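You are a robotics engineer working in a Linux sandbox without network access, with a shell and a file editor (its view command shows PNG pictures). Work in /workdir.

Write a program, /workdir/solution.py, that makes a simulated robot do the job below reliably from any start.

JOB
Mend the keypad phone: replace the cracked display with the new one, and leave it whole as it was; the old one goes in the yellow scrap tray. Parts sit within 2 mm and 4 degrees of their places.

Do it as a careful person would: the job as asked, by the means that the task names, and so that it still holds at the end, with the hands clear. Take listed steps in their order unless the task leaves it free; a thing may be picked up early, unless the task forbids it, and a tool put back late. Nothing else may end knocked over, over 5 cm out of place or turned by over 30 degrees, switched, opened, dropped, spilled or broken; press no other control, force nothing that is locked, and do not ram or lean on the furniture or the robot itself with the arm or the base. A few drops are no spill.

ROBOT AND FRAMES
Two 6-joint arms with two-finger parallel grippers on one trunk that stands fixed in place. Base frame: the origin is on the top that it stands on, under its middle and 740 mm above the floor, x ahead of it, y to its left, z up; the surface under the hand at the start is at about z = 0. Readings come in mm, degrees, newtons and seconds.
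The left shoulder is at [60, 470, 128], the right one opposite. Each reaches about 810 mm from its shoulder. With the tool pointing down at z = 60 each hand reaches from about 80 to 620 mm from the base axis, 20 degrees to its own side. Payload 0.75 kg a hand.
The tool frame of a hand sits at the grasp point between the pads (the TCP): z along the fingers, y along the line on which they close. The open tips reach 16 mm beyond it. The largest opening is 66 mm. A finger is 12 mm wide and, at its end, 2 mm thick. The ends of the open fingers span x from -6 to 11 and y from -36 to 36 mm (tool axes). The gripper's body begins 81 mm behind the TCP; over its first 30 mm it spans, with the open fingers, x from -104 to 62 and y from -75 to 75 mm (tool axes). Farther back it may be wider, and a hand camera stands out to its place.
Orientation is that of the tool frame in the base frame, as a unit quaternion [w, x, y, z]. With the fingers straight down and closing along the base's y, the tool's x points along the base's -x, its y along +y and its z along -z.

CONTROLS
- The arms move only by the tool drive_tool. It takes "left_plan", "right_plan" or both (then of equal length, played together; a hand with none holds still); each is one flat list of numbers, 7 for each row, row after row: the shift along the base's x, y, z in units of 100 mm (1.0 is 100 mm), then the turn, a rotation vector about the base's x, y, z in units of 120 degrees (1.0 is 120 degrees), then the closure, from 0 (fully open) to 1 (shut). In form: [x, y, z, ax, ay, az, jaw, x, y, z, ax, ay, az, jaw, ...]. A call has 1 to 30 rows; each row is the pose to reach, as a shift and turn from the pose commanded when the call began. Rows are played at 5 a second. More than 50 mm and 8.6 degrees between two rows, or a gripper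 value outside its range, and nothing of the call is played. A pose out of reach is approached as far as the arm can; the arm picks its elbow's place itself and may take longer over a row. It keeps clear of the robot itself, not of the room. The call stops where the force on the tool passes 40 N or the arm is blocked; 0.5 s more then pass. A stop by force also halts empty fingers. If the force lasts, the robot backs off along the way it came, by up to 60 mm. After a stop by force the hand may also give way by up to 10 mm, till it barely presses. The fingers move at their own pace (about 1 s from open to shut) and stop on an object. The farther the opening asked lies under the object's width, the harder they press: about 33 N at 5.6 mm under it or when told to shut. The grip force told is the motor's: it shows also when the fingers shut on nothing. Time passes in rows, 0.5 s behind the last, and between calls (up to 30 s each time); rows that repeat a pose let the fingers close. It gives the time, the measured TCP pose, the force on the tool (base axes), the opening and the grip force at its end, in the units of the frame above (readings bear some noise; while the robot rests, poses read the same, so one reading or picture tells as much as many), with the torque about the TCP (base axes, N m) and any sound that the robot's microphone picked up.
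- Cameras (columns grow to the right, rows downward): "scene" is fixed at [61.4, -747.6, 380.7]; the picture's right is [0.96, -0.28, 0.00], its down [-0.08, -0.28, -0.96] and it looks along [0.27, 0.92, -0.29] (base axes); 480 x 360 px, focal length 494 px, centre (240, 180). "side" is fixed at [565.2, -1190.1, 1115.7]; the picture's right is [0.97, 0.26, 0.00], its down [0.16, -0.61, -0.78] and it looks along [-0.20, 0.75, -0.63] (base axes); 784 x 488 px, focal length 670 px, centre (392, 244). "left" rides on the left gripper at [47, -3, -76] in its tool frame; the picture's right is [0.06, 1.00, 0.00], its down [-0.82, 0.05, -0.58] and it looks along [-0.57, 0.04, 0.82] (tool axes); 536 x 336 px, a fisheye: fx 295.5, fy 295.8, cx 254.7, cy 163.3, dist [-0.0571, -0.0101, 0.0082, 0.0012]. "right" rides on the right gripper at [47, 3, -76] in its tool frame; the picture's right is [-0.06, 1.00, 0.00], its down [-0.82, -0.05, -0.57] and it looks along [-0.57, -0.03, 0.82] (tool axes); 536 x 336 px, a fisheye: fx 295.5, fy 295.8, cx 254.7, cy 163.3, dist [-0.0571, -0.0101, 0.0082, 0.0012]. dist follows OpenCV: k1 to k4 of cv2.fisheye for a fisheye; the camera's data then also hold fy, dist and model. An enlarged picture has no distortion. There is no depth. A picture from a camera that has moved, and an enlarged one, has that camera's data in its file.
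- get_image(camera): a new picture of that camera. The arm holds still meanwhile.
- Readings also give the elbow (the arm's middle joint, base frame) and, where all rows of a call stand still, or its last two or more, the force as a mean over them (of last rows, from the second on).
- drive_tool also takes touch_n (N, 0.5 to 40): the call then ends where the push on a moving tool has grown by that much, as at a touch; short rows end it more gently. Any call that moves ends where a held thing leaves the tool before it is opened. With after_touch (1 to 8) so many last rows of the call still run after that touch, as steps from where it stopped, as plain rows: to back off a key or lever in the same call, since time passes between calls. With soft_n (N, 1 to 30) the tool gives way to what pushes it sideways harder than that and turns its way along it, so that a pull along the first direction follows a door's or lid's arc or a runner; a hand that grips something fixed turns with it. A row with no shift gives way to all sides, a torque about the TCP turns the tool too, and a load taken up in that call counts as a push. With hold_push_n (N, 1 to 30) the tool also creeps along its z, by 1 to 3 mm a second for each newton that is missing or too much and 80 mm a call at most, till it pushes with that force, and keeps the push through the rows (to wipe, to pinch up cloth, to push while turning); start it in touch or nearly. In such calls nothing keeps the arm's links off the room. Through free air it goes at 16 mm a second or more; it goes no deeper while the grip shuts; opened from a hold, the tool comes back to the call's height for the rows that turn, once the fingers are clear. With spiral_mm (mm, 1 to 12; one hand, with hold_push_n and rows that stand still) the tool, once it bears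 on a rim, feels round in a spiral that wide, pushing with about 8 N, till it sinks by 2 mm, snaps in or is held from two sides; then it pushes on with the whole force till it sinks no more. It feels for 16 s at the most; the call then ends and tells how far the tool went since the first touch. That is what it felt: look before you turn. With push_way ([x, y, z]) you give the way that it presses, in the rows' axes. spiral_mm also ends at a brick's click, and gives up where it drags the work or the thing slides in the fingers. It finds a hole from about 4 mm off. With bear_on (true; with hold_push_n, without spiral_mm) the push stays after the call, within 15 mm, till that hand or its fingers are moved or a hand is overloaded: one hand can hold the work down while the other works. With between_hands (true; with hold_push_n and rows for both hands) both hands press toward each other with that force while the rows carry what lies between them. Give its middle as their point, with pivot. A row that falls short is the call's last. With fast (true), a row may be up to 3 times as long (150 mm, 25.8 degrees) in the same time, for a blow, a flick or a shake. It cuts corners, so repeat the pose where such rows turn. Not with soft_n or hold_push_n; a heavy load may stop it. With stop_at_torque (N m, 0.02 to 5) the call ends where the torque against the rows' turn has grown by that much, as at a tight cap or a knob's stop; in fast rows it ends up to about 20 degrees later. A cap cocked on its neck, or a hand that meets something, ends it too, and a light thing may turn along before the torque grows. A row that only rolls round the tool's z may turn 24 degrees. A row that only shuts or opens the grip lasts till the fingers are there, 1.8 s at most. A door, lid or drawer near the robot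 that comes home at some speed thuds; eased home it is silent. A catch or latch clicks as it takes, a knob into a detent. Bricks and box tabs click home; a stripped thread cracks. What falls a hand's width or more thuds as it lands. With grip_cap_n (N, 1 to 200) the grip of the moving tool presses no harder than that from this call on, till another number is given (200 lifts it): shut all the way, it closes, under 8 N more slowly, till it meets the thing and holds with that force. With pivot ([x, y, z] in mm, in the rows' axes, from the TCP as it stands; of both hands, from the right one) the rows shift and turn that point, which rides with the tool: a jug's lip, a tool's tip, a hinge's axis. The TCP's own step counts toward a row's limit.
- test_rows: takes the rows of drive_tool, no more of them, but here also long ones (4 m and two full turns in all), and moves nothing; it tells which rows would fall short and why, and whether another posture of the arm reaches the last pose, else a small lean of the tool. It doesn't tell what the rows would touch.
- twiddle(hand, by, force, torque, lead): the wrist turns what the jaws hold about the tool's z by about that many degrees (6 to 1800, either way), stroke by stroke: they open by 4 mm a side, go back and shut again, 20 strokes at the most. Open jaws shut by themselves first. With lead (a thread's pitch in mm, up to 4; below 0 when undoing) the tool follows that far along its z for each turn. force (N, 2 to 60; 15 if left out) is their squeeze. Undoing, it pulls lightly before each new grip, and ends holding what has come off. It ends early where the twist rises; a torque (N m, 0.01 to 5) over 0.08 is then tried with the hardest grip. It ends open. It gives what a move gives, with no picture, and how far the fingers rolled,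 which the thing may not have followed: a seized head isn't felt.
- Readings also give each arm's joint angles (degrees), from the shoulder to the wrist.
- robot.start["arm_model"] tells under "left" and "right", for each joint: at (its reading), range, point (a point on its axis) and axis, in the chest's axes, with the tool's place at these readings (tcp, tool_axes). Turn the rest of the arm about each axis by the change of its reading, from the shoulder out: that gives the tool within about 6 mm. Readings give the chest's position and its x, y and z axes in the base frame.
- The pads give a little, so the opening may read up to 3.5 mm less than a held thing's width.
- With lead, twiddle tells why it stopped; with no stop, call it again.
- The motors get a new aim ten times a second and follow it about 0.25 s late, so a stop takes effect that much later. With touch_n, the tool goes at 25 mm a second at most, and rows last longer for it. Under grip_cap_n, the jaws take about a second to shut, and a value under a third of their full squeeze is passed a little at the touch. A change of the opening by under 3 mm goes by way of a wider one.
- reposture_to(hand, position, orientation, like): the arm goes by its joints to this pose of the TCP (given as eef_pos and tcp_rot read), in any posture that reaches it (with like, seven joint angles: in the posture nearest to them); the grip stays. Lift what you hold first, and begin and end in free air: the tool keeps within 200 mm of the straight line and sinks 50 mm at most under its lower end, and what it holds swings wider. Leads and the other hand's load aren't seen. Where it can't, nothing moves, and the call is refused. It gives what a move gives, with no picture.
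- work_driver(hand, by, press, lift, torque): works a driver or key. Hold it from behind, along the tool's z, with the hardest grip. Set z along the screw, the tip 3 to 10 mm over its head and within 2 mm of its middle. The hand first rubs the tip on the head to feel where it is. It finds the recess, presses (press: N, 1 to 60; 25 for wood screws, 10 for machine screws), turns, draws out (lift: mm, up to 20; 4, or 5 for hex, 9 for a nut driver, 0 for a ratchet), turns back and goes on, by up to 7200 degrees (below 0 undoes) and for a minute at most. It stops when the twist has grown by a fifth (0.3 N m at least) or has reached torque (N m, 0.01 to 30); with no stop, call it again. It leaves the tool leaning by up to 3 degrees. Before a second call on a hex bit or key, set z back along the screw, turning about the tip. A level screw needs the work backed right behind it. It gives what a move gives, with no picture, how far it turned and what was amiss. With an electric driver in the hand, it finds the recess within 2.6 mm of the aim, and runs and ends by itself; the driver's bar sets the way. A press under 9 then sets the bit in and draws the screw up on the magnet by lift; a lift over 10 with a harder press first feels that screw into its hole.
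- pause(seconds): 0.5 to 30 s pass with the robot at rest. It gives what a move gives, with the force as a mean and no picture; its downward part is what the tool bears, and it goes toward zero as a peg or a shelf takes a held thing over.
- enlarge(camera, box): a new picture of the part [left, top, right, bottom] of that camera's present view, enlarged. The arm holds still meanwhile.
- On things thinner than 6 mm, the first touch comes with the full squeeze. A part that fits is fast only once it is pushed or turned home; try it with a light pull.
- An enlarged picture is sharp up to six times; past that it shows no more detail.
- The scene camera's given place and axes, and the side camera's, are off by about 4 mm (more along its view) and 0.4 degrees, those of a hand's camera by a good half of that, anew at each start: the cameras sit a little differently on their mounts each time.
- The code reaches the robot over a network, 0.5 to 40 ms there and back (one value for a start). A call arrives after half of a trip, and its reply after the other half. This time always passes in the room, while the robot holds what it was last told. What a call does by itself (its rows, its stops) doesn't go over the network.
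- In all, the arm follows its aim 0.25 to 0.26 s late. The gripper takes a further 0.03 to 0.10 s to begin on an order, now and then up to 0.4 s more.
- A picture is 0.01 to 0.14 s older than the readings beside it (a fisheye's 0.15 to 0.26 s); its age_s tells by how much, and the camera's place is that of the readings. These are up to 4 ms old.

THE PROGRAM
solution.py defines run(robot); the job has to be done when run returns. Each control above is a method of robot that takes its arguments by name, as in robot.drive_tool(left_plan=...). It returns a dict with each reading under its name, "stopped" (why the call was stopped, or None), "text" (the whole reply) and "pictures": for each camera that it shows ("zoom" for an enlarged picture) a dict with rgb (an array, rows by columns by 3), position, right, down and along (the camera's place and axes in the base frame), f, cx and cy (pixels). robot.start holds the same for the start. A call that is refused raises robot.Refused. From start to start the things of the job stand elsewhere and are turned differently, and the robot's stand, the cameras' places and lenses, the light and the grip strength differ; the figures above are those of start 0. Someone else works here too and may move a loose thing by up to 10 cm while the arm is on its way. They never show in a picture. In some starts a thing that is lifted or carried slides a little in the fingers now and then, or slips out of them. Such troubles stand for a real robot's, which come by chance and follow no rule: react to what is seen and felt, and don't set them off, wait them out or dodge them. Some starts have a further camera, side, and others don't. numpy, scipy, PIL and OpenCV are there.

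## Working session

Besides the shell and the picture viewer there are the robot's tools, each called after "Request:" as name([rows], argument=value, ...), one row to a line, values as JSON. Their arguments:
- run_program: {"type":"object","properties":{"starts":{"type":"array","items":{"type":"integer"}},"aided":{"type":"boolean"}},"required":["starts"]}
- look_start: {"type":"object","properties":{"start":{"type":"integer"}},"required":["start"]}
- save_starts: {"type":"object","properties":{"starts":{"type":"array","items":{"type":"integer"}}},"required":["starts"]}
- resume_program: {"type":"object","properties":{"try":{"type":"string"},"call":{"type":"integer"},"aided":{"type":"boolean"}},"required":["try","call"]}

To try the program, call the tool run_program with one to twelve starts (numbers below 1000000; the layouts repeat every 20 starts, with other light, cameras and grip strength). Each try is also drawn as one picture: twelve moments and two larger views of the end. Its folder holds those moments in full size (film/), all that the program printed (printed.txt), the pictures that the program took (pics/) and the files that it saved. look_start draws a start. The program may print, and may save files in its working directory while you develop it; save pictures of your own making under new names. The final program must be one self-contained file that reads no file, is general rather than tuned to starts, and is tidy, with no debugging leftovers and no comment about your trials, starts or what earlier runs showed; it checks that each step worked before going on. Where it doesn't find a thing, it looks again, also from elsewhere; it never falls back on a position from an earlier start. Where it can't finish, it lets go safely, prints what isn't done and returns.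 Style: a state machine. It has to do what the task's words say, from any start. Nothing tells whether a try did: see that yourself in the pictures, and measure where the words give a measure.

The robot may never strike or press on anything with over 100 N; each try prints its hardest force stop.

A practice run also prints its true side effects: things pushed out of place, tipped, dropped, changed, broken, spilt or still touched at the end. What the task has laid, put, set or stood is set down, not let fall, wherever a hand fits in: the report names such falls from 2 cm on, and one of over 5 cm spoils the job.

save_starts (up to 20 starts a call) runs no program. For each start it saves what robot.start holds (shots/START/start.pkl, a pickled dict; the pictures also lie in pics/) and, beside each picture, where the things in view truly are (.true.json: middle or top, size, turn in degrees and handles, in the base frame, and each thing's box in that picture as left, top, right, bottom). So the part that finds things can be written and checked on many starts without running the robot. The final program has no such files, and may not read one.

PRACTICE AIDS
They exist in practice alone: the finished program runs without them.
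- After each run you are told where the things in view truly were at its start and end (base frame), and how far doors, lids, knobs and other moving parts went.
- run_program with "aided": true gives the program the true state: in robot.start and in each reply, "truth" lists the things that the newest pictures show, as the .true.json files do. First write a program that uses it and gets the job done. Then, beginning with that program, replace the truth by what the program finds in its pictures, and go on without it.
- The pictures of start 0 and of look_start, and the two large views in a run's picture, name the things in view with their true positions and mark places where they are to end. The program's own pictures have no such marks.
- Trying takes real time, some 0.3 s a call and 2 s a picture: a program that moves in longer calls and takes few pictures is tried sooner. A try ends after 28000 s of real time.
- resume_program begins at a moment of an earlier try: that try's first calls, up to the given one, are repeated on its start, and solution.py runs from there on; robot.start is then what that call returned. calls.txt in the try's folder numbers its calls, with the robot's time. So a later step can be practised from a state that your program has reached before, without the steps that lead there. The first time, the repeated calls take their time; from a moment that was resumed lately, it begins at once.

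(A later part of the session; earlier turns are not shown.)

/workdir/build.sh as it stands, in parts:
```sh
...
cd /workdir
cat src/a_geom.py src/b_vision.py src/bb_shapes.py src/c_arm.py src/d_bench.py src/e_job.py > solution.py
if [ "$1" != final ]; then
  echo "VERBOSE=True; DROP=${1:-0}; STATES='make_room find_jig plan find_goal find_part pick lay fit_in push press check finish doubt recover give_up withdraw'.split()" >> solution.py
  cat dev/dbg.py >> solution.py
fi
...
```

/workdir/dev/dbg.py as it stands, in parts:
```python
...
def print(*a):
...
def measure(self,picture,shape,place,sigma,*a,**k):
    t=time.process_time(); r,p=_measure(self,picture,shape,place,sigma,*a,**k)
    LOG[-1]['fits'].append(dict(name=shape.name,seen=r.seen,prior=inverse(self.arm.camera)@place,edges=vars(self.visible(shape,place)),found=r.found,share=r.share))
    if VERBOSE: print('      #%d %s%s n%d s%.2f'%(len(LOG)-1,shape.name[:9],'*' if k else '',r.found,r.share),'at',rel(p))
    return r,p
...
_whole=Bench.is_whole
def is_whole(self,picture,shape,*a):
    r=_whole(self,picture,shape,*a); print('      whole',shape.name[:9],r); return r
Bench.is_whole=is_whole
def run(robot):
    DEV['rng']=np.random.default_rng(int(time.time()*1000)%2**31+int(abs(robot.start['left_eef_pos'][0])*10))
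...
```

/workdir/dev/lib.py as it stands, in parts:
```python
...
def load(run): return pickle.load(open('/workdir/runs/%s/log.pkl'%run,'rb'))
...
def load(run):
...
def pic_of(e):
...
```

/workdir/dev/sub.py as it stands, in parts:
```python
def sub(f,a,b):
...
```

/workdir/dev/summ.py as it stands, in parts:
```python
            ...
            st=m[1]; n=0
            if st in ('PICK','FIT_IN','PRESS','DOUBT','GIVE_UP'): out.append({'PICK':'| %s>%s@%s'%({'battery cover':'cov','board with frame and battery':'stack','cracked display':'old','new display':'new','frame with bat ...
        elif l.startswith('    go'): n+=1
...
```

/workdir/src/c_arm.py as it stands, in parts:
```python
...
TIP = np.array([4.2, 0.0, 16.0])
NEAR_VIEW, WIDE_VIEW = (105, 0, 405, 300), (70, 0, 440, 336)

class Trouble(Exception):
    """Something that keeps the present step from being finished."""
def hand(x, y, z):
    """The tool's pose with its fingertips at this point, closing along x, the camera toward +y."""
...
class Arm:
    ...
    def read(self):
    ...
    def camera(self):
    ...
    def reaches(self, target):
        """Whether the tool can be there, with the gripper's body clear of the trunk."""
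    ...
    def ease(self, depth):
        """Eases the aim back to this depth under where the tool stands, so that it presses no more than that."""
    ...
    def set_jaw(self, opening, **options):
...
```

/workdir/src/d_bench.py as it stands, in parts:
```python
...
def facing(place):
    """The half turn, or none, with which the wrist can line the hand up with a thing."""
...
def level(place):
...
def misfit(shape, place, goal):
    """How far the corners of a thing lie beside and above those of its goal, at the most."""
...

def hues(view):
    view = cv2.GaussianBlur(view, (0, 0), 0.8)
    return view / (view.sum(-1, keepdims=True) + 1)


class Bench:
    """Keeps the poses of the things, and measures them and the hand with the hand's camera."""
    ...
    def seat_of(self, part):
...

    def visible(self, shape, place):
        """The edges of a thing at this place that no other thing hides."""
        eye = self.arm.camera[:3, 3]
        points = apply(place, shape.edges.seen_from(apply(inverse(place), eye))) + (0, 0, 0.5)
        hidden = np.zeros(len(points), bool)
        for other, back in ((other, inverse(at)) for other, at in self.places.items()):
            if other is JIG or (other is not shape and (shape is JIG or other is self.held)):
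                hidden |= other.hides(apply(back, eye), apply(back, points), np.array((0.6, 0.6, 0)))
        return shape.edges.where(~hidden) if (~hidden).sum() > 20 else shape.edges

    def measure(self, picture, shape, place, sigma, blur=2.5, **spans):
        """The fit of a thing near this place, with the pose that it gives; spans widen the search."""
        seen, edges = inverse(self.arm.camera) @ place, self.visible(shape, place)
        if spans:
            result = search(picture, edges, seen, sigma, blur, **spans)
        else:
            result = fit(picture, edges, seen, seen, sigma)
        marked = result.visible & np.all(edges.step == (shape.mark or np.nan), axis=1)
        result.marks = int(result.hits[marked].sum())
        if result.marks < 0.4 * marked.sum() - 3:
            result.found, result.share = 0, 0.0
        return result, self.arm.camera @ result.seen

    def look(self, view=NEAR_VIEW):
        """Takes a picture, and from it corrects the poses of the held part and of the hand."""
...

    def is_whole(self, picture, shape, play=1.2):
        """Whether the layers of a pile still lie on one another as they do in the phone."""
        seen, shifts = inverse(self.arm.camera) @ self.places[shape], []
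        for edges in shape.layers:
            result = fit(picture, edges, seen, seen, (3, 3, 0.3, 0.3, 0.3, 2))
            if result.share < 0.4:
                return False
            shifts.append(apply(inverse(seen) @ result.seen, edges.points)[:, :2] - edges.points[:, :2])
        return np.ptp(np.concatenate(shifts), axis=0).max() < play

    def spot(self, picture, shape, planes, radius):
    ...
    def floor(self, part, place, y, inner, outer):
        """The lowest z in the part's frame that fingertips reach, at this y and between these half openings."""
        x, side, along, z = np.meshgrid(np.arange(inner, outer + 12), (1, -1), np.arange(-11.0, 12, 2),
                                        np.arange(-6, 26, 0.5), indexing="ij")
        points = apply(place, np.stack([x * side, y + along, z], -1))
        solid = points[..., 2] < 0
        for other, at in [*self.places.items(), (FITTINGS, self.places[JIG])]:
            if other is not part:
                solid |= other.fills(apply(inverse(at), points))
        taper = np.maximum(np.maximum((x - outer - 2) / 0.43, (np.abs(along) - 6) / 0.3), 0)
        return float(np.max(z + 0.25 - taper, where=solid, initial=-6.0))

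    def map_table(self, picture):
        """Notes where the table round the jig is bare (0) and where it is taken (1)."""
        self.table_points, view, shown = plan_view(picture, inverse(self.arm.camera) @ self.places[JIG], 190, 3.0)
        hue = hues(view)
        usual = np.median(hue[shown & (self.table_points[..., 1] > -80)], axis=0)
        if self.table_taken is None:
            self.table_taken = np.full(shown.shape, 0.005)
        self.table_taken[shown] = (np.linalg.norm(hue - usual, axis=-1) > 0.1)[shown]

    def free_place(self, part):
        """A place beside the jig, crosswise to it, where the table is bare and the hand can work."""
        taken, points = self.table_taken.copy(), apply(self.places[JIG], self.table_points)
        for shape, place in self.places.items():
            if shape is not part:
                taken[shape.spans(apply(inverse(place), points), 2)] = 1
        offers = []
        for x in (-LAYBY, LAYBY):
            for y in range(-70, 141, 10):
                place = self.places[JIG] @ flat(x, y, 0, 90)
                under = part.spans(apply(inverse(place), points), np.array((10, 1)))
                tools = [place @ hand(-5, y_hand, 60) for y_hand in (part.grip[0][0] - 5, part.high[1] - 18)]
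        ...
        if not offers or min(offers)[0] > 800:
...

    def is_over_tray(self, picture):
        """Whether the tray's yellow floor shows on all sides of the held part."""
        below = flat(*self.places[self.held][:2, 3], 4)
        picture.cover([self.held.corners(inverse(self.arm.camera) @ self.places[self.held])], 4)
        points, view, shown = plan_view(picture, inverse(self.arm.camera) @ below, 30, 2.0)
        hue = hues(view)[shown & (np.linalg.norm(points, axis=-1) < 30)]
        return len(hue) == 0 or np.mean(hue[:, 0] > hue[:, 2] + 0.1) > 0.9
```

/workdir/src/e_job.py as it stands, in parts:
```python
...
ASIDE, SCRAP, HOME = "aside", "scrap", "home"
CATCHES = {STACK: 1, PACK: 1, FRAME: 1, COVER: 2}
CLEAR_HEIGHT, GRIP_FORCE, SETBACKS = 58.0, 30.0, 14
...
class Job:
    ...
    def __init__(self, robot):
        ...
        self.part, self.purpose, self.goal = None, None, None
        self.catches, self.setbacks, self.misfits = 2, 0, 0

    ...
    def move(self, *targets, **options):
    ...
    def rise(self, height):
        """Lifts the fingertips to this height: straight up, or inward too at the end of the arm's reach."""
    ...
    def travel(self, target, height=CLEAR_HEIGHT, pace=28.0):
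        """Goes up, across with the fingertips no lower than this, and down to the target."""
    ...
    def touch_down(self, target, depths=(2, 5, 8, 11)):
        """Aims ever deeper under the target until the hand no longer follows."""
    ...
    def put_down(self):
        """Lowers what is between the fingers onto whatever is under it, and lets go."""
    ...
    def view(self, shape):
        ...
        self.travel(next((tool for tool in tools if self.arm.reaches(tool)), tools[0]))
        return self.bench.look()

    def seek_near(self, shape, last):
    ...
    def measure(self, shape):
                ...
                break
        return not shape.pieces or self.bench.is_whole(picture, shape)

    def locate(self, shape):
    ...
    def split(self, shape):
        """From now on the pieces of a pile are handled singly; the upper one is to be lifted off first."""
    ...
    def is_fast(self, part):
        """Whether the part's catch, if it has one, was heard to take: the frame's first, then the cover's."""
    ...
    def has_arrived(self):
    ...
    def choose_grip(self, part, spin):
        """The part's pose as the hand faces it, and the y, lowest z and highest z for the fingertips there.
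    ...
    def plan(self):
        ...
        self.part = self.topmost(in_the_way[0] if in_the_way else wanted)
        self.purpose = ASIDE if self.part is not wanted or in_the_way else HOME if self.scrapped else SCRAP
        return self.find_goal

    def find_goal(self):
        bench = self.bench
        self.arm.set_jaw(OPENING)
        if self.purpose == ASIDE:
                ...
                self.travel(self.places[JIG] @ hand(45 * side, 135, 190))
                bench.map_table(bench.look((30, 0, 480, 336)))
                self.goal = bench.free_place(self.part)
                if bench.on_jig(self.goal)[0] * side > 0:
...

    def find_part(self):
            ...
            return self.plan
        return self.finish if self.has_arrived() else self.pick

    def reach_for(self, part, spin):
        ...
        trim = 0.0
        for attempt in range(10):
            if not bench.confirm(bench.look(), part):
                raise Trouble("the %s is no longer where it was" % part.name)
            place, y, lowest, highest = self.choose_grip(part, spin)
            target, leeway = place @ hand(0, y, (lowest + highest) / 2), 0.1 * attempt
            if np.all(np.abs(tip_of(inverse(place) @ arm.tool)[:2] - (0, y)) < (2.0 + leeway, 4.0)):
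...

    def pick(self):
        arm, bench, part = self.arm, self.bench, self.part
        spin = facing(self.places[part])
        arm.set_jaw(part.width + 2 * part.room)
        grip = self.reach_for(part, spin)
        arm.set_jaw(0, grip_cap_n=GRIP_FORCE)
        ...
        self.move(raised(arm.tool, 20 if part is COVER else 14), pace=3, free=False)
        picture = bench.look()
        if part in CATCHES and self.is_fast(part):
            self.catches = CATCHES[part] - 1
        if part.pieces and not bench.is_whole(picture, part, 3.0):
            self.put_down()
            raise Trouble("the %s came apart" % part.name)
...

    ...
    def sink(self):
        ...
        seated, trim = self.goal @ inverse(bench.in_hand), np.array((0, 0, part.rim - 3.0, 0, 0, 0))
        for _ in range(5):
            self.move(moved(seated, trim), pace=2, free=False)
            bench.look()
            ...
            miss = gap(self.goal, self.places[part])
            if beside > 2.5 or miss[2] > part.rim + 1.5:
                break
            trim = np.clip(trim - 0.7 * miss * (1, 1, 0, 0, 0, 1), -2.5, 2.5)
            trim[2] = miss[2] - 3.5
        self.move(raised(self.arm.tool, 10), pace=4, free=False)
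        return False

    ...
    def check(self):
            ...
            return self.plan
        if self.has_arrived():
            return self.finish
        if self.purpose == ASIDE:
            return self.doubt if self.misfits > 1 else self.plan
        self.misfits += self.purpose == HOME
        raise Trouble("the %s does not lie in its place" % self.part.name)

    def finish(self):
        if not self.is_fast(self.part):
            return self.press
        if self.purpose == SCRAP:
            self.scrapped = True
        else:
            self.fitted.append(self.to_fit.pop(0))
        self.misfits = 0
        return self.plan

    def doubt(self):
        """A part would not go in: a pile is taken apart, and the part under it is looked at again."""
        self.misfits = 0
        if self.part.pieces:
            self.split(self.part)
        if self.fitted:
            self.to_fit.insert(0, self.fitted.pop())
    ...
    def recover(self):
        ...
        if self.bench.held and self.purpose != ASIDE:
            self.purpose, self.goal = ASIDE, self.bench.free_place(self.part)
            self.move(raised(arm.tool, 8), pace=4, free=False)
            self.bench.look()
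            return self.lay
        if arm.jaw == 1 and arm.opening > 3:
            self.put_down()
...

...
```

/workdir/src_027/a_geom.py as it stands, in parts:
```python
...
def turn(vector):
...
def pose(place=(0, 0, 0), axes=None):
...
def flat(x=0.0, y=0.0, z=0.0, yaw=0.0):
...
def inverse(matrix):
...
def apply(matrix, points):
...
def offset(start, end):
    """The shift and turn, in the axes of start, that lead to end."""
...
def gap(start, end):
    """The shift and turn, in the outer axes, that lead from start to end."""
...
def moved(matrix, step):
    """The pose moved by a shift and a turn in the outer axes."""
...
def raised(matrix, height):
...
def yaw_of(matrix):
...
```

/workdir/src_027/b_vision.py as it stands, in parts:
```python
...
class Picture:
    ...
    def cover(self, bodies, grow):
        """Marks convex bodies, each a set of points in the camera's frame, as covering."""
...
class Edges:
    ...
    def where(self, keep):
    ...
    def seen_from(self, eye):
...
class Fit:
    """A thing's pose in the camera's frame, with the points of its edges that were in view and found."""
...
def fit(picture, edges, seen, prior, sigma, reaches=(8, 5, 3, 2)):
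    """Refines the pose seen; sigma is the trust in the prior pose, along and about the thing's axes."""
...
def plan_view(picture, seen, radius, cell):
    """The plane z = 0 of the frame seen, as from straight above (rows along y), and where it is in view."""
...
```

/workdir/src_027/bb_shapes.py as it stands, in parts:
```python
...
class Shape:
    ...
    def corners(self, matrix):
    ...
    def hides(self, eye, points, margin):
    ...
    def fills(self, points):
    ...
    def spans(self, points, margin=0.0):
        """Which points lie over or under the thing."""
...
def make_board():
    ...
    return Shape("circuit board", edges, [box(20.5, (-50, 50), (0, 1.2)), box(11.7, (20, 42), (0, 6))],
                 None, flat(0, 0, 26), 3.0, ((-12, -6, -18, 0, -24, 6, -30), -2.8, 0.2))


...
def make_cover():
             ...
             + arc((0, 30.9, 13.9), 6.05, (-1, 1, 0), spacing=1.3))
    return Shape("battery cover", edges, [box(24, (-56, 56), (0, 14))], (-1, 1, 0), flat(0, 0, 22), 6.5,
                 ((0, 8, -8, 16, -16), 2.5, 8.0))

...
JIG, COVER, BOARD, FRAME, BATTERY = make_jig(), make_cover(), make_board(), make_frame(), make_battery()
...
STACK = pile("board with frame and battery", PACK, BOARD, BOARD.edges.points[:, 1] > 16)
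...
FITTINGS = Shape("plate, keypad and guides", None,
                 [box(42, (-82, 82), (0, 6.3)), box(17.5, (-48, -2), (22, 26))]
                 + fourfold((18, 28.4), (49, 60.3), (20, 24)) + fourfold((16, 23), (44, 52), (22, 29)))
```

```bash
cd /workdir && cat > /tmp/a.py <<'E'
exec(open('/workdir/dev/lib.py').read())
import glob
def layered(p,seen):
    out=[]
    for e in STACK.layers:
        r=fit(p,e,seen,seen,(1.5,1.5,.3,.3,.3,1.5),(8,5,3,2)); o=offset(seen,r.seen); c=e.points.mean(0)
        out.append((r.found,int(r.visible.sum()),(apply(inverse(seen)@r.seen,c)-c)[:2],o[5]))
    return out
for run in ('028_start1','028_start48','028_start7','028_start8','027_start54'):
    L=load(run); n=0
    for i,e in enumerate(L):
        F=[f for f in e['fits'] if f['name'].startswith('board with')]
        if not F or e['t']<225 or n>4: continue
        n+=1; f=F[-1]
        print(run,i,e['state'],'%.2f'%f['share'],' | '.join('%d/%d %s %.1f'%o for o in layered(pic_of(e),f['seen'])))
E
python /tmp/a.py
```

```text
028_start1 35 find_part 0.87 133/146 [-0.05 -0.04] -0.4 | 32/32 [ 0.26 -0.01] -0.6 | 122/122 [ 0.08 -0.57] -0.6
028_start1 36 pick 0.54 66/74 [0.06 0.58] -0.6 | 27/32 [0.35 0.04] 0.1 | 122/122 [ 0.16 -0.4 ] -0.8
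028_start1 37 find_part 0.87 136/146 [-0.05 -0.04] -0.5 | 32/32 [ 0.24 -0.01] -0.5 | 122/122 [ 0.07 -0.59] -0.7
028_start1 38 pick 0.56 63/71 [0.06 0.6 ] -0.6 | 26/32 [0.34 0.06] 0.1 | 122/122 [ 0.15 -0.39] -0.8
028_start1 39 find_part 0.86 135/146 [-0.05 -0.03] -0.4 | 32/32 [ 0.26 -0.01] -0.6 | 122/122 [ 0.09 -0.57] -0.6
028_start48 37 find_part 0.93 134/146 [-0.01  0.01] -0.1 | 32/32 [0.08 0.08] -0.3 | 122/122 [ 0.   -0.18] -0.1
028_start48 38 pick 0.85 48/55 [-0.05  0.48] 0.0 | 19/32 [ 0.1 -0. ] 0.1 | 121/122 [ 0.01 -0.06] -0.1
028_start48 39 pick 0.68 49/56 [-0.02  0.51] -0.1 | 22/32 [ 0.21 -0.01] 0.1 | 119/120 [ 0.15 -0.12] -0.5
028_start48 40 fit_in 0.69 5/59 [-0.58  0.36] 0.4 | 32/32 [-0.1   0.12] 0.0 | 121/122 [ 0.02 -0.1 ] -0.1
028_start48 41 fit_in 0.67 4/60 [-1.16 -0.47] 1.4 | 32/32 [-0.11  0.16] 0.0 | 122/122 [ 0.01 -0.08] -0.0
028_start7 42 find_part 0.94 125/146 [ 0.   -0.03] -0.1 | 32/32 [-0.07  0.18] -0.1 | 122/122 [-0.01  0.06] 0.1
028_start7 43 pick 0.88 53/67 [0.03 0.27] -0.2 | 32/32 [-0.08  0.06] 0.1 | 122/122 [ 0.   -0.07] 0.0
028_start7 44 pick 0.89 51/63 [0.04 0.28] -0.2 | 32/32 [-0.08  0.06] 0.0 | 122/122 [ 0.   -0.06] 0.0
028_start7 45 pick 0.84 46/63 [0.03 0.3 ] -0.3 | 32/32 [-0.13  0.06] 0.0 | 118/119 [ 0.05 -0.12] -0.2
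028_start7 46 fit_in 0.63 6/59 [-1.76  0.89] 0.6 | 19/32 [-0.12  0.14] -0.2 | 120/120 [ 0.02 -0.04] -0.0
028_start8 33 find_part 0.91 119/146 [ 0.   -0.01] 0.1 | 32/32 [0.14 0.14] -0.1 | 122/122 [-0.01  0.  ] 0.0
028_start8 34 pick 0.88 58/64 [-0.    0.35] 0.0 | 22/32 [ 0.11 -0.01] -0.1 | 122/122 [-0.01 -0.03] 0.1
028_start8 35 pick 0.70 55/62 [-0.07  0.48] 0.3 | 20/32 [ 0.55 -0.1 ] -0.3 | 121/122 [ 0.14 -0.09] -0.5
028_start8 36 fit_in 0.79 43/63 [-0.12  0.01] 0.1 | 32/32 [ 0.54 -0.01] -0.4 | 116/122 [ 0.13 -0.22] -0.3
028_start8 37 fit_in 0.78 42/63 [-0.15  0.02] 0.2 | 31/32 [ 0.52 -0.01] -0.3 | 115/122 [ 0.12 -0.21] -0.3
027_start54 35 find_part 0.91 118/146 [-0.   -0.02] -0.0 | 32/32 [-0.01  0.19] -0.1 | 122/122 [0.   0.04] -0.0
027_start54 36 pick 0.87 53/63 [0.01 0.26] -0.1 | 32/32 [-0.01  0.03] 0.0 | 122/122 [ 0.   -0.04] -0.0
027_start54 37 pick 0.85 51/63 [-0.02  0.29] 0.0 | 31/32 [0.05 0.02] 0.1 | 121/122 [ 0.05 -0.09] -0.2
027_start54 38 fit_in 0.86 47/63 [-0.02 -0.05] -0.4 | 31/32 [0.1  0.13] -0.0 | 122/122 [ 0.05 -0.11] -0.2
027_start54 39 fit_in 0.85 47/63 [-0.04 -0.05] -0.4 | 32/32 [0.1  0.13] -0.0 | 119/122 [ 0.06 -0.09] -0.2
```

```bash
cd /workdir && dev/seg.sh 028_start48 505 640 | grep -v '\*' | sed -e 's/battery c//' -e 's/ w 4.*//' | cut -c1-120 | head -120
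```

```text
 go 513 [0 -0.7 40.7] miss [0.2 -0.1 -1.2 0.4 -0.1 -0.4] F [-2.7 5.7 -1]
 go 514.6 [0 -0.7 34.7] miss [0.5 -1.1 1.9 0 -0.3 0] F [3.5 -6.3 -0.2]
 #83  n125 s1 at [0.7 -1.1 36.8 -0.3 -0.5 0]
 go 517.3 [-0.1 -0.6 25.3] miss [0.8 0.4 3.4 -0.2 -0.1 0.1] F [-1.2 4.4 4.3]
 #84  n125 s1 at [0.8 0.5 28.9 0 -0.2 0.1]
 go 519.2 [-0.6 -0.9 24.8] miss [1.4 0.3 3.4 -0.3 -0.1 0] F [-2.1 7.2 1.4]
 #85  n125 s1 at [0.8 0.1 28.5 -0.1 -0.1 0]
 go 521.1 [-1.2 -1 24.8] miss [2.1 -0.1 3.1 -0.2 -0.4 0.2] F [2.3 -1 7.3]
 #86  n125 s1 at [1.1 -0.3 28.1 0 -0.4 0.1]
 go 523 [-1.8 -0.6 24.8] miss [1.9 -0.9 4.1 -0.6 -0.4 -0.1] F [3.1 -6.1 2.1]
 #87  n125 s1 at [0.3 -0.8 29.1 -0.4 -0.4 -0.2]
 go 524.9 [-2.1 -0.2 25.2] miss [1.7 -0.9 2.7 -0.2 -0.3 0.3] F [-1.8 6.8 2.6]
 #88  n125 s1 at [-0.3 -0.3 28.2 0.1 -0.4 0.3]
 go 527 [-0.2 -1 37.9] miss [0.7 0 -0.9 0 0 -0.1] F [-0.8 0.2 -2.8]
 go 528.3 [-0.1 -0.7 34.8] miss [0.3 -0.6 2.3 -0.1 -0.2 -0.3] F [-0.7 2.3 -0.2]
 #89  n125 s1 at [0.4 -0.7 37.3 -0.2 -0.1 -0.3]
 go 531 [0 -0.7 25.3] miss [0.4 -0.5 1.3 -0.2 -0.1 0.3] F [0.1 -0.6 5.7]
 #90  n125 s1 at [0.5 -0.4 26.9 1.5 0 0.2]
 go 533 [-0.4 -0.2 23.1] miss [0.4 -1.2 3.6 -0.4 -0.3 0.2] F [2.7 -6.7 2.2]
 #91  n125 s1 at [0.2 -0.6 27.1 1.4 -0.2 0]
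 go 534.9 [-0.4 0.2 23.5] miss [0.3 -1.2 3.3 -0.4 -0.3 -0.1] F [0.6 -2.5 5.9]
 #92  n125 s1 at [0.1 -0.2 27.2 1.4 -0.2 -0.2]
 go 536.8 [-0.5 0.5 23.3] miss [0.5 -0.5 1.2 -0.2 -0.2 0.3] F [-1.2 2.4 1.7]
 #93  n125 s1 at [0.1 1 24.9 3.2 0 0.2]
 go 538.5 [-0.3 -0.2 21.2] miss [0.1 -0.7 3.3 -0.2 0 0.1] F [-5.2 5.9 2.2]
 #94  n125 s1 at [-0.2 0.1 25 3.1 0.2 -0.1]
 go 540.5 [0 -0.8 34.5] miss [0.5 0.3 -4.6 0.2 0.1 -0.1] F [0.1 -0.7 -2.6]
 go 542.9 [0 -1 34.6] miss [0.3 -0.2 -1.4 0.1 0.1 -0.1] F [3.4 -5.9 -1.4]
 #95  n125 s1 at [0.3 -0.2 33.6 -0.1 0 -0.1]
 go 545.1 [0 -0.9 25.1] miss [0.5 0 2.7 -0.2 -0.2 0.3] F [-0.3 1.2 4.6]
 #96  n125 s1 at [0.5 0.1 28.1 0 -0.2 0.3]
 go 547 [-0.3 -1.1 24.5] miss [0.5 -0.1 3.6 -0.2 -0.1 0] F [0.1 3.1 5.3]
 #97  n125 s1 at [0.2 -0.2 28.5 0 -0.1 -0.2]
 go 548.9 [-0.6 -0.8 24.4] miss [0.6 -0.7 2.8 -0.3 -0.3 0.1] F [2 -1.3 5.7]
 #98  n125 s1 at [0.1 -0.5 27.6 0.8 -0.3 -0.1]
 go 550.8 [-0.7 -0.4 23.7] miss [0.8 -0.2 0.6 -0.2 -0.3 0.1] F [-0.2 1.1 1.4]
 #99  n126 s1 at [0.2 0.5 25 2.7 -0.1 -0.1]
 go 552.4 [-0.7 -0.8 21.2] miss [0.4 -0.2 2.5 -0.3 -0.2 0] F [-2.6 4.7 1.1]
 #100  n126 s1 at [-0.2 0.1 24.5 2.5 -0.1 -0.2]
 go 554.5 [0 -1 33.8] miss [0.2 0.6 -4 0.3 0 -0.1] F [0.2 -0.7 -3.4]
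 go 556.7 [0 -1.2 34.4] miss [0.3 0.4 -1.1 0.2 0 -0.1] F [3 -4.9 -0.6]
 #101  n125 s1 at [0.3 0.4 33.9 0.2 -0.1 -0.1]
 go 559 [0 -1.2 24.9] miss [0.4 -0.4 3.1 -0.3 -0.1 0.5] F [0.6 0.3 4]
 #102  n126 s1 at [0.4 -0.5 28.6 -0.3 -0.1 0.5]
 go 560.9 [-0.1 -0.9 24.4] miss [-0.1 -0.9 3.3 -0.4 -0.3 0.1] F [0 0.1 5.7]
 #103  n126 s1 at [-0.1 -0.7 28.3 -0.3 -0.3 -0.3]
 go 562.7 [0 -0.3 24.3] miss [-0.8 -1.3 1.9 -0.5 -0.3 -0.1] F [0.6 -4.1 5.4]
 #104  n125 s1 at [-0.5 -0.5 26.9 1.5 -0.3 -0.3]
 go 564.6 [0.3 0.1 22.8] miss [-0.7 -1.5 3.3 -0.4 -0.3 -0.1] F [-0.5 0.3 2.7]
 #105  n125 s1 at [-0.3 -0.1 26.8 1.6 -0.3 -0.1]
 go 566.5 [0.4 0.2 22.7] miss [-0.4 -0.4 1.2 -0.2 -0.1 -0.1] F [-2.1 3 1.5]
 #106  n125 s1 at [0.1 1.1 24.7 1.8 -0.1 -0.1]
 go 568.5 [0.1 -0.3 34.1] miss [0.1 0.5 -6.3 0.2 -0.1 0.1] F [2.6 -4.2 -5.6]
 go 570.5 [0 -1.4 34.2] miss [0.8 0.6 -0.1 0 -0.2 -0.1] F [3.4 -7.4 -0.9]
 #107  n125 s1 at [0.9 0.6 34.9 0 -0.3 -0.1]
 go 572.7 [0 -1.3 24.8] miss [0.6 0.1 3.1 -0.2 -0.3 0.1] F [0.7 -0.1 6]
 #108  n125 s1 at [0.6 0.1 28.6 -0.3 -0.2 0.1]
 go 574.6 [-0.5 -1.4 24.3] miss [1.1 -0.1 3.5 -0.3 -0.3 0.1] F [-1 1.4 5.1]
 #109  n125 s1 at [0.7 -0.2 28.6 -0.3 -0.2 0.1]
 go 576.4 [-0.9 -1.2 24.4] miss [1.2 -0.4 3.5 -0.4 -0.2 0.2] F [0.6 0.2 5.1]
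 #110  n125 s1 at [0.4 -0.3 28.6 -0.3 -0.1 0.1]
 go 578.3 [-1.2 -1.2 24.3] miss [1.3 1 0.6 -0.1 -0.2 0.2] F [1.6 0 0.2]
 #111  n127 s1 at [0 1.4 25.9 2.5 0 0]
 go 580.2 [-1.2 -1.8 21.8] miss [1.2 0.5 2.1 0 -0.3 0] F [-1.6 4.2 1.5]
 #112  n127 s1 at [0 0.3 24.9 2.7 0 -0.2]
 go 582.2 [0.1 -1.1 33.8] miss [-0.2 0.8 -1.4 0.2 0 0.4] F [1 0.1 -2.6]
 go 584.4 [0 -1.5 34.1] miss [-0.1 0.6 0.7 0.1 -0.2 0] F [2.1 -5.5 -0.2]
 #113  n127 s1 at [-0.1 0.6 35.7 0.1 -0.2 -0.1]
 go 586.8 [0 -1.5 24.6] miss [-0.2 1 2.6 -0.2 -0.1 0.1] F [-1.6 2.3 2.9]
 #114  n127 s1 at [-0.2 0.9 28.1 -0.2 0 0.1]
 go 588.7 [0.2 -2.4 23.8] miss [-0.2 1.6 1.8 -0.1 0 0.1] F [-1.7 4.6 -0.2]
 #115  n127 s1 at [-0.1 0.7 26.5 -0.3 0.1 0.1]
 go 590.6 [0.3 -3 22] miss [-0.1 1.4 1.1 -0.1 0 0.3] F [-3.3 5.9 1.9]
 #116  n127 s1 at [0.1 -0.1 24 -0.2 0 0.2]
PUSH over home t=591
 go 592.4 [0.2 -1.7 17.1] miss [0 0 5.6 -0.2 -0.1 0] F [-0.5 1.5 11]
 go 594.4 [0.2 -1.7 13.1] miss [0 0.1 9.6 -0.3 -0.1 0] F [-1.6 3.8 14.4]
 go 596.7 [0.2 -1.7 9.1] miss [0 0.2 13.6 -0.6 -0.2 0.1] F [-2.8 5.1 16.1]
 go 602 [3.8 -2.7 48.2] miss [-0.2 1.5 -1 0.1 0 0.2] F [0.7 -0.9 -1.4] w 61.9
CHECK over home t=602
 go 605.1 [4.3 -1.3 58] miss [-0.1 1 -0.8 -0.1 -0.2 0.3] F [0.5 0.4 -1] w 66.0
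 go 607.5 [0.1 37.8 69.7] miss [0.4 0.1 -1.3 0.2 -0.2 -0.1] F [-3.3 4.8 0.8] w 66.0
 #117  n179 s1 at [0.1 -0.4 23 0 0 0.2]
 T: new display [0, 26, 24] y0 t0; over [0, 0, 30] y0 t0; scrap tray [106, 215, 12] y0 t0
FINISH over home t=608
PRESS over home t=608
 go 614.9 [0 0 58] miss [-0.1 0.2 -0.3 -0.1 -0.1 0.1] F [-2.1 6.3 -0.9] w 0.0
 go 616.7 [0 0 46] miss [0.3 0.1 0.6 -0.5 -0.2 0.1] F [-0.2 -0.8 0.2] w 0.0
 >> 619 ['heard: snap']
 go 619 [0 0 31] miss [0.3 -0.1 4.1 -0.3 -0.2 0] F [-0.9 0.5 7.5] w 0.0
 go 621.6 [0 0 61] miss [0.4 -0.2 1.6 0 -0.1 0.1] F [-0.4 0.3 -2.2] w 0.0
CHECK over home t=622
 go 625.7 [-0.1 37.6 69] miss [1.1 -0.8 0.2 -0.1 -0.1 0.2] F [2.7 -5.9 -0.4] w 66.0
 #118  n176 s1 at [-0.1 -0.1 21.8 0 0 0.2]
 T: new display [0, 26, 24] y0 t0; over [0, 0, 29] y0 t0; scrap tray [106, 215, 12] y0 t0
FINISH over home t=626
PLAN over home t=626
FIND_GOAL cracked display scrap t=626
 go 630.7 [101.5 261.4 58] miss [-0.4 0.6 1 0 -0.1 -0.1] F [3.7 -1.9 -0.1] w 66.0
 #119 scrap tra n131 s1 at [105 213.7 0.2 0 -0.4 179.8]
FIND_PART cracked display scrap t=631
 go 633.1 [104.1 218 58] miss [-1.2 1 -1 0 -0.1 0.5] F [-2.8 1.8 0.2] w 66.0
 #120 cracked d n161 s1 at [103.7 214.1 4.2 -0.1 -0.3 -0.1]
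 T: new display [0, 26, 24] y0 t0; over [0, 0, 29] y0 t0; cracked display [104, 215, 6] y0 t0; scrap tray [106, 215, 12]
FINISH cracked display scrap t=633
PLAN cracked display scrap t=633
WITHDRAW cracked display scrap t=633
 go 637 [102.8 219 140] miss [-0.3 0.4 -1 0.1 0 0] F [0.4 0.5 -2.5] w 66.0
END t=637 steps left 0, pictures 121
```

```bash
cd /workdir && dev/seg.sh 028_start48 487 505 | grep -v '\*' | cut -c1-140; dev/seg.sh 028_start0 343 392 | grep -v '\*' | cut -c1-140 | head -50
```

```text
 go 487.3 [-188.2 143.7 58] miss [1.4 0.4 1.2 0 0 -0.1] F [0.7 -3.4 -0.3] w 66.0
 #80 battery c n176 s1 at [-150.1 144.6 -0.9 0.2 -1.2 91.8]
 T: new display [0, 26, 24] y0 t0; circuit board [0, 0, 29] y0 t0; battery cover [-151, 144, 7] y92 t0; scrap tray [106, 215, 12] y0 t0
PICK battery cover home t=487
 go 491.1 [-150.1 144.6 58] miss [-0.9 1.5 0.7 -0.2 -0.2 -0.1] F [-1.2 2.8 0] w 61.9
 go 493.2 [-150.1 144.6 19.1] miss [0.5 -0.4 1.8 -0.4 0 -0.1] F [0.6 -1.7 0.5] w 61.9
 #81 battery c n147 s1 at [-150.2 143.7 -1.1 0.1 -1.2 91.8]
 go 496.4 [-150.2 143.7 -1.9] miss [0.1 0.7 1.2 -0.2 -0.2 0] F [0.4 -0.5 4.4] w 61.9
 go 498 [-150.2 143.7 -4.9] miss [-0.1 0.4 4.2 -0.2 -0.2 -0.2] F [-1.4 4.1 8.3] w 62.2
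 go 502.3 [-150.2 148.3 18.9] miss [-0.6 2.2 -0.5 0.2 0 -0.1] F [0 -0.1 -2.7] w 46.9
 #82 battery c n125 s1 at [-151.6 150.5 18.7 0.4 -1.4 92]
 T: new display [0, 26, 24] y0 t0; battery cover [-151, 152, 26] y92 t0; scrap tray [106, 215, 12] y0 t0
FIT_IN battery cover home t=502
 go 504.7 [-150.9 150.5 40.7] miss [0.5 2.1 -1.2 0.3 -0.1 -0.1] F [-0.5 -0.6 -2] w 46.9
PICK battery cover home t=343
 go 346.2 [-103.4 68.9 58] miss [0.1 -0.3 3.4 1.3 -0.5 0.1] F [-0.7 2.9 -0.4] w 61.6
 go 348.6 [-103.4 68.9 20.4] miss [0.9 1.2 4.1 1.3 -0.4 0.2] F [-0.9 -0.1 2.2] w 61.6
 #54 battery c n144 s1 at [-104 68.8 -0.1 -0.1 -0.7 90.2]
 go 351.3 [-104 68.8 5.1] miss [1.3 2.5 4.1 1.5 -0.5 0.4] F [0.1 -0.1 1.4] w 61.6
 go 353.2 [-102.8 71.4 19.9] miss [2.5 1.6 4.7 1.2 -0.5 -0.2] F [0.6 0 -1.8] w 61.6
 #55 battery c n136 s1 at [-103.9 68.7 0 -0.2 -0.7 90.1]
 go 355.5 [-103.9 68.7 20] miss [2.1 1.6 6 1.4 -0.7 0.6] F [1.1 -4 -0.4] w 61.6
 #56 battery c n142 s1 at [-104 68.6 -0.2 -0.2 -0.7 90.2]
 go 358.4 [-104 68.6 3] miss [1 2.3 3.8 1.6 -0.5 0.2] F [0.2 -0.2 1.4] w 61.6
 go 360.5 [-103 71 19.8] miss [2.6 1.4 3.6 1.5 -0.6 0.1] F [0 -0.3 -1.4] w 61.6
 #57 battery c n137 s1 at [-103.9 68.6 -0.4 -0.3 -0.7 90.2]
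 go 362.8 [-103.9 68.6 19.6] miss [0.5 1.4 4.1 1.2 -0.5 0.1] F [0.8 -4 -0.5] w 61.6
 #58 battery c n144 s1 at [-103.9 68.7 -0.3 -0.2 -0.8 90.3]
 go 365.5 [-103.9 68.7 3] miss [0.7 2.8 2.1 1.4 -0.3 0.1] F [0.8 -0.7 0.8] w 61.6
 go 367.6 [-103.2 71.6 19.7] miss [2.5 1.4 4.7 1.2 -0.7 0.1] F [1 -1.1 -1.7] w 61.6
 #59 battery c n138 s1 at [-103.8 69 -0.3 -0.3 -0.7 90.5]
 go 369.9 [-103.8 69 19.7] miss [0.8 1.5 4 1.1 -0.5 0] F [1.2 -3.4 -0.6] w 61.6
 #60 battery c n144 s1 at [-103.9 69 -0.2 -0.1 -0.8 90.4]
 go 372.6 [-103.9 69 3] miss [0.8 3.7 2.8 1.3 -0.5 0] F [0.4 -0.4 0.1] w 61.6
 go 374.7 [-103.2 72.8 19.8] miss [2.3 1.7 4.8 1.1 -0.6 0.1] F [0.4 -0.8 -2.3] w 61.6
 #61 battery c n142 s1 at [-103.4 70.7 -0.1 -0.2 -0.8 90.9]
 go 376.8 [-103.4 70.7 19.9] miss [-0.4 1.4 4 1.3 -0.4 0.1] F [1.5 -3.5 -1] w 61.6
 #62 battery c n145 s1 at [-103.4 70.5 -0.1 -0.2 -0.8 90.9]
 go 379.5 [-103.4 70.5 3.1] miss [-0.1 3.3 1.9 1.2 -0.2 0.2] F [-1.1 0.4 0.9] w 61.6
 go 381.6 [-103.6 73.8 19.9] miss [2.1 2.1 4.9 1.2 -0.5 0.1] F [0 0 -1.6] w 61.6
 #63 battery c n143 s1 at [-103.6 71.5 -0.2 -0.3 -0.6 91]
 go 383.7 [-103.6 71.5 19.8] miss [0.7 3.1 2.6 1.1 -0.4 0.1] F [0.3 -2.8 -1.2] w 61.6
 T: new display [0, 26, 24] y0 t0; circuit board [0, 0, 29] y0 t0; block battery [0, -20, 31] y0 t0; battery frame [0, -18, 30] y0 t0; batte
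Setback: the fingers did not get down beside the battery cover
RECOVER battery cover home t=384
 go 386.2 [-102.9 74.9 58] miss [1.5 1.1 4.3 1.1 -0.3 0.1] F [0.9 -1 -1.9] w 61.6
PLAN battery cover home t=386
FIND_GOAL battery cover home t=386
FIND_PART battery cover home t=387
 go 389.6 [-141.6 70.8 58] miss [-0.8 1.7 1.8 1.5 -0.2 0] F [0.7 -3.1 0.1] w 65.7
 #64 battery c n176 s1 at [-102.8 71.8 0.2 -0.4 -0.7 91]
 T: new display [0, 26, 24] y0 t0; circuit board [0, 0, 29] y0 t0; block battery [0, -20, 31] y0 t0; battery frame [0, -18, 30] y0 t0; batte
PICK battery cover home t=390
```

```bash
cd /workdir && cp -r src src_028 && cat > /tmp/e.py <<'E'
exec(open('/workdir/dev/sub.py').read())
# board mark, cover grip
sub('bb_shapes.py',"""                 None, flat(0, 0, 26), 3.0, ((-12, -6, -18, 0, -24, 6, -30), -2.8, 0.2))""","""                 (-1, 0, 0), flat(0, 0, 26), 3.0, ((-12, -6, -18, 0, -24, 6, -30), -2.8, 0.2))""")
sub('bb_shapes.py',"((0, 8, -8, 16, -16), 2.5, 8.0))","((0, 8, -8, 16, -16), 3.5, 9.0))")
# layers
sub('d_bench.py','''    def visible(self, shape, place):
        """The edges of a thing at this place that no other thing hides."""
        eye = self.arm.camera[:3, 3]
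        points = apply(place, shape.edges.seen_from(apply(inverse(place), eye))) + (0, 0, 0.5)
''','''    def visible(self, shape, edges, place):
        """Those of the edges of a thing at this place that no other thing hides."""
        eye = self.arm.camera[:3, 3]
        points = apply(place, edges.seen_from(apply(inverse(place), eye))) + (0, 0, 0.5)
''')
sub('d_bench.py','''        return shape.edges.where(~hidden) if (~hidden).sum() > 20 else shape.edges
''','''        return edges.where(~hidden) if (~hidden).sum() > 20 else edges

    def fit_layers(self, picture, shape, seen):
        """Fits the layers of a pile singly, since they have some play on one another."""
        return [fit(picture, self.visible(shape, edges, self.arm.camera @ seen), seen, seen, (2, 2, 0.3, 0.3, 0.3, 2))
                for edges in shape.layers]
''')
sub('d_bench.py',"self.visible(shape, place)\n","self.visible(shape, shape.edges, place)\n")
sub('d_bench.py','''        marked = result.visible & np.all(edges.step == (shape.mark or np.nan), axis=1)
        result.marks = int(result.hits[marked].sum())
        if result.marks < 0.4 * marked.sum() - 3:
            result.found, result.share = 0, 0.0
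''','''        if shape.pieces:
            layers = self.fit_layers(picture, shape, result.seen)
            result = Fit(result.seen, *np.hstack([(layer.visible, layer.hits) for layer in layers]))
        elif shape.mark:
            marked = result.visible & np.all(edges.step == shape.mark, axis=1)
            result.marks = int(result.hits[marked].sum())
            if result.marks < 0.4 * marked.sum() - 3:
                result.found, result.share = 0, 0.0
''')
sub('d_bench.py','''    def is_whole(self, picture, shape, play=1.2):
        """Whether the layers of a pile still lie on one another as they do in the phone."""
        seen, shifts = inverse(self.arm.camera) @ self.places[shape], []
        for edges in shape.layers:
            result = fit(picture, edges, seen, seen, (3, 3, 0.3, 0.3, 0.3, 2))
            if result.share < 0.4:
                return False
            shifts.append(apply(inverse(seen) @ result.seen, edges.points)[:, :2] - edges.points[:, :2])
        return np.ptp(np.concatenate(shifts), axis=0).max() < play
''','''    def is_whole(self, picture, shape, play):
        """Whether the layers of a pile still lie on one another, within this play, as they do in the phone."""
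        if not shape.pieces:
            return True
        seen = inverse(self.arm.camera) @ self.places[shape]
        fits = self.fit_layers(picture, shape, seen)
        shifts = np.concatenate([apply(inverse(seen) @ result.seen, edges.points) - edges.points
                                 for result, edges in zip(fits, shape.layers)])
        return min(result.share for result in fits) > 0.4 and np.ptp(shifts[:, :2], axis=0).max() < play
''')
sub('d_bench.py','''    def map_table(self, picture):
        """Notes where the table round the jig is bare (0) and where it is taken (1)."""
        self.table_points, view, shown = plan_view(picture, inverse(self.arm.camera) @ self.places[JIG], 190, 3.0)
        hue = hues(view)
        usual = np.median(hue[shown & (self.table_points[..., 1] > -80)], axis=0)
        if self.table_taken is None:
            self.table_taken = np.full(shown.shape, 0.005)
        self.table_taken[shown]''','''    def table_hues(self, picture, place, radius, cell):
        """The points of the table round a place, their hues, and which of them the held part leaves in view."""
        back = inverse(self.arm.camera)
        if self.held:
            picture.cover([self.held.corners(back @ self.places[self.held])], 4)
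        points, view, shown = plan_view(picture, back @ place, radius, cell)
        view = cv2.GaussianBlur(view, (0, 0), 0.8)
        return points, view / (view.sum(-1, keepdims=True) + 1), shown

    def map_table(self):
        """Looks where the table round the jig is bare (0) and where it is taken (1)."""
        self.table_points, hue, shown = self.table_hues(self.look(FULL_VIEW), self.places[JIG], 190, 3.0)
        if self.table_taken is None:
            self.table_taken = np.full(shown.shape, 0.005)
        usual = np.median(hue[shown & (self.table_taken < 1) & (self.table_points[..., 1] > -80)], axis=0)
        self.table_taken[shown]''')
sub('d_bench.py','''def hues(view):
    view = cv2.GaussianBlur(view, (0, 0), 0.8)
    return view / (view.sum(-1, keepdims=True) + 1)


''','')
sub('d_bench.py','''        below = flat(*self.places[self.held][:2, 3], 4)
        picture.cover([self.held.corners(inverse(self.arm.camera) @ self.places[self.held])], 4)
        points, view, shown = plan_view(picture, inverse(self.arm.camera) @ below, 30, 2.0)
        hue = hues(view)[shown & (np.linalg.norm(points, axis=-1) < 30)]
''','''        points, hue, shown = self.table_hues(picture, flat(*self.places[self.held][:2, 3], 4), 30, 2.0)
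        hue = hue[shown & (np.linalg.norm(points, axis=-1) < 30)]
''')
sub('d_bench.py','''    def is_over_tray(self''','''    def ways_out(self, part):
        """Shifts that bring a part clear of the other things, the best first: down its slope if it leans."""
        place = self.places[part]
        points = apply(level(place), [(x, y, 0) for x in np.linspace(part.low[0] - 12, part.high[0] + 12, 15)
                                      for y in np.linspace(part.low[1], part.high[1], 15)])

        def cost(shift):
            swept = np.concatenate([points + shift * share for share in (0.25, 0.5, 1)])
            return sum(other.spans(apply(inverse(at), swept)).mean()
                       for other, at in self.obstacles(part)) - 0.01 * shift @ place[:3, 2]
        return sorted((turn((0, 0, yaw)) @ (45, 0, 0) for yaw in range(0, 360, 30)), key=cost)

    def is_over_tray(self''')
sub('d_bench.py','''        for other, at in [*self.places.items(), (FITTINGS, self.places[JIG])]:
            if other is not part:
                solid |= other.fills(apply(inverse(at), points))
''','''        for other, at in self.obstacles(part):
            solid |= other.fills(apply(inverse(at), points))
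''')
sub('d_bench.py','''        for shape, place in self.places.items():
            if shape is not part:
                taken[shape.spans(apply(inverse(place), points), 2)] = 1
''','''        for other, at in self.obstacles(part):
            taken[other.spans(apply(inverse(at), points), 2)] = 1
''')
sub('d_bench.py','''    def visible(self, shape''','''    def obstacles(self, part):
        return [(other, at) for other, at in self.places.items() if other is not part] + [(FITTINGS, self.places[JIG])]

    def visible(self, shape''')
sub('c_arm.py',"NEAR_VIEW, WIDE_VIEW = (105, 0, 405, 300), (70, 0, 440, 336)","NEAR_VIEW, WIDE_VIEW, FULL_VIEW = (105, 0, 405, 300), (70, 0, 440, 336), (30, 0, 480, 336)")
# job
sub('e_job.py',"        return not shape.pieces or self.bench.is_whole(picture, shape)\n","        return self.bench.is_whole(picture, shape, 1.8)\n")
sub('e_job.py',"                bench.map_table(bench.look((30, 0, 480, 336)))\n","                bench.map_table()\n")
sub('e_job.py',"        if part.pieces and not bench.is_whole(picture, part, 3.0):\n            self.put_down()","        if not bench.is_whole(picture, part, 3.0):\n            self.put_down()")
sub('e_job.py','''            bench.look()
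            if misfit(part, self.places[part], self.goal)[0] < 1.2''','''            if not bench.is_whole(bench.look(), part, 3.0):
                raise Trouble("the %s came apart" % part.name)
            if misfit(part, self.places[part], self.goal)[0] < 1.2''')
sub('e_job.py','''            self.purpose, self.goal = ASIDE, self.bench.free_place(self.part)
            self.move(raised(arm.tool, 8), pace=4, free=False)
            self.bench.look()
            return self.lay
''','''            self.purpose = ASIDE
            self.move(raised(arm.tool, 8), pace=4, free=False)
            self.bench.map_table()
            self.goal = self.bench.free_place(self.part)
            return self.lay
''')
sub('e_job.py','''        for _ in range(5):
            self.move(moved(seated, trim), pace=2, free=False)''','''        for attempt in range(9):
            self.move(moved(seated, trim), pace=2, free=False)''')
sub('e_job.py','''            if beside > 2.5 or miss[2] > part.rim + 1.5:
                break
            trim = np.clip(trim - 0.7 * miss * (1, 1, 0, 0, 0, 1), -2.5, 2.5)
            trim[2] = miss[2] - 3.5
''','''            entered = miss[2] < part.rim - 2.5
            if beside > 2.5 or miss[2] > part.rim + 1.5 or (attempt > 3 and not entered):
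                break
            trim = np.clip(trim - 0.7 * miss * (1, 1, 0, 0, 0, 1), -2.5, 2.5)
            trim[2] = miss[2] - (7.0 if entered and beside < 0.8 else 3.0)
''')
sub('e_job.py','''        return self.finish if self.has_arrived() else self.pick
''','''        if self.has_arrived():
            return self.finish
        astray = misfit(self.part, self.places[self.part], self.bench.seat_of(self.part))[0] > 4
        hemmed_in = self.choose_grip(self.part, np.eye(4))[2] > self.part.grip[2] + 2
        return self.drag if astray and (hemmed_in or self.fumbles > 1) else self.pick

    def drag(self):
        """Where the fingers find no room beside a part, they press on its top and draw it out into the open."""
        arm, part, place = self.arm, self.part, self.places[self.part]
        height = max(high[2] for low, high in part.boxes if low[1] < -5 < high[1])
        start = flat(*apply(place, (0, -5, height)), yaw_of(place @ facing(place))) @ hand(0, 0, 0)
        shift = next((shift for shift in self.bench.ways_out(part) if arm.reaches(pose(shift) @ start)), np.zeros(3))
        self.fumbles = 0
        arm.set_jaw(0, grip_cap_n=10)
        self.travel(raised(start, 10))
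        self.touch_down(start)
        for share in np.linspace(0.2, 1, 5):
            self.move(raised(pose(share * shift) @ start, gap(start, arm.tool)[2] - 6), pace=4, free=False)
        self.places[part] = flat(*(place[:2, 3] + gap(start, arm.tool)[:2]), 0, yaw_of(place))
        arm.ease(0.0)
        self.rise(CLEAR_HEIGHT)
        return self.plan
''')
sub('e_job.py','''        spin = facing(self.places[part])
        arm.set_jaw(part.width + 2 * part.room)
''','''        spin, self.fumbles = facing(self.places[part]), self.fumbles + 1
        arm.set_jaw(part.width + 2 * part.room)
''')
sub('e_job.py','''        picture = bench.look()
        if part in CATCHES and self.is_fast(part):''','''        picture, self.fumbles = bench.look(), 0
        if part in CATCHES and self.is_fast(part):''')
sub('e_job.py',"self.catches, self.setbacks, self.misfits = 2, 0, 0","self.catches, self.setbacks, self.fumbles, self.misfits = 2, 0, 0, 0")
sub('e_job.py',"for attempt in range(10):\n            if not bench.confirm","for attempt in range(7):\n            if not bench.confirm")
sub('e_job.py',"(lowest + highest) / 2), 0.1 * attempt","(lowest + highest) / 2), 0.15 * attempt")
sub('dev/dbg.py',"edges=vars(self.visible(shape,place))","edges=vars(self.visible(shape,shape.edges,place))")
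sub('dev/dbg.py',"r=_whole(self,picture,shape,*a); print('      whole',shape.name[:9],r); return r","r=_whole(self,picture,shape,*a)\n    if shape.pieces: print('      whole',shape.name[:9],r)\n    return r")
E
python /tmp/e.py && sed -i 's/find_part pick/find_part drag pick/' build.sh && sed -i "s/('PICK','FIT_IN','PRESS'/('PICK','DRAG','FIT_IN','PRESS'/" dev/summ.py && ./build.sh 0 && cat > /tmp/a.py <<'E'
exec(open('/workdir/dev/lib.py').read())
import glob
ring=np.all(BOARD.edges.step==(-1,0,0),1); E=STACK.layers[0]; ring=np.all(E.step==(-1,0,0),1)
out=[]
for d in sorted(glob.glob('/workdir/runs/02[78]_start*')):
    L=load(d.split('/')[-1]); r=[]
    for e in L:
        F=[f for f in e['fits'] if f['name'].startswith('board with') and f['share']>.7]
        if F:
            f=fit(pic_of(e),E,F[-1]['seen'],F[-1]['seen'],(2,2,.3,.3,.3,2)); r.append('%d/%d'%(f.hits[ring].sum(),f.visible[ring].sum()))
    print(d.split('/')[-1],' '.join(r[:14]))
E
python /tmp/a.py
```

```text
1611 solution.py
027_start22 19/19 12/12 12/12 4/11 19/19 19/19 5/11 4/11 12/12 12/12 19/19
027_start39 19/19 7/7 11/11 13/13 9/9 9/9 1/9 19/19 19/19 1/7 7/7 7/7 7/7 7/7
027_start41 19/19 15/15 19/19 14/14 19/19 13/13 19/19 8/19 19/19 19/19 8/13 6/13 12/13 14/14
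027_start44 19/19 11/11 11/11 5/10 19/19 19/19 6/11 5/10 11/11 11/11 19/19
027_start45 19/19 11/11 12/12 7/11 4/11 19/19 19/19 7/11 5/11 7/11 8/11 8/11 8/11 19/19
027_start48 19/19 11/11 11/11 2/10 19/19
027_start50 19/19 19/19 17/19 6/17 19/19 19/19 8/15 7/15 15/15 15/15 15/15 19/19
027_start52 19/19 19/19 18/19 18/19 11/19 19/19 19/19 15/19 11/17 19/19 18/18 17/17 19/19
027_start54 19/19 13/13 13/13 5/11 19/19 19/19 6/11 4/11 11/11 10/11 7/11 7/11 11/11 19/19
027_start57 19/19 19/19 19/19 8/19 19/19 19/19 11/19 8/19 19/19 19/19 19/19
028_start0 19/19 7/7 9/9 2/9 19/19 19/19 0/0 0/0 0/0 0/0 0/0 0/0 0/0 0/0
028_start1 19/19 17/17 19/19 15/15 15/15 6/15 19/19 19/19 19/19 19/19 19/19 19/19 19/19 19/19
028_start3 19/19 13/13 13/15 5/14 19/19 19/19 4/11 1/9 11/11 11/11 19/19
028_start48 19/19 8/8 11/11 11/11 9/9 9/9 1/9 19/19 19/19 1/8
028_start7 19/19 13/13 13/13 4/11 19/19 19/19 7/13 5/11 4/11
028_start8 19/19 13/13 17/17 8/17 19/19 19/19 5/11 4/11 11/11 11/11 11/11 19/19
```

```bash
cd /workdir && grep -c "def drag\|def ways_out\|def fit_layers" solution.py && tail -c 300 solution.py && grep -n "^VERBOSE" solution.py
```

```text
3
back.format_exc())
    finally:
        for e in LOG: e['pic']['rgb']=cv2.imencode('.png',e['pic']['rgb'])[1]
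        pickle.dump(LOG,open('log.pkl','wb')); np.save('joints.npy',np.array(JLOG))
    print('END t=%.0f steps left %d, pictures %d'%(DEV['t'],len(job.to_fit)+(not job.scrapped),len(LOG)))
1487:VERBOSE=True; DROP=0; STATES='make_room find_jig plan find_goal find_part drag pick lay fit_in push press check finish doubt recover give_up withdraw'.split()
```

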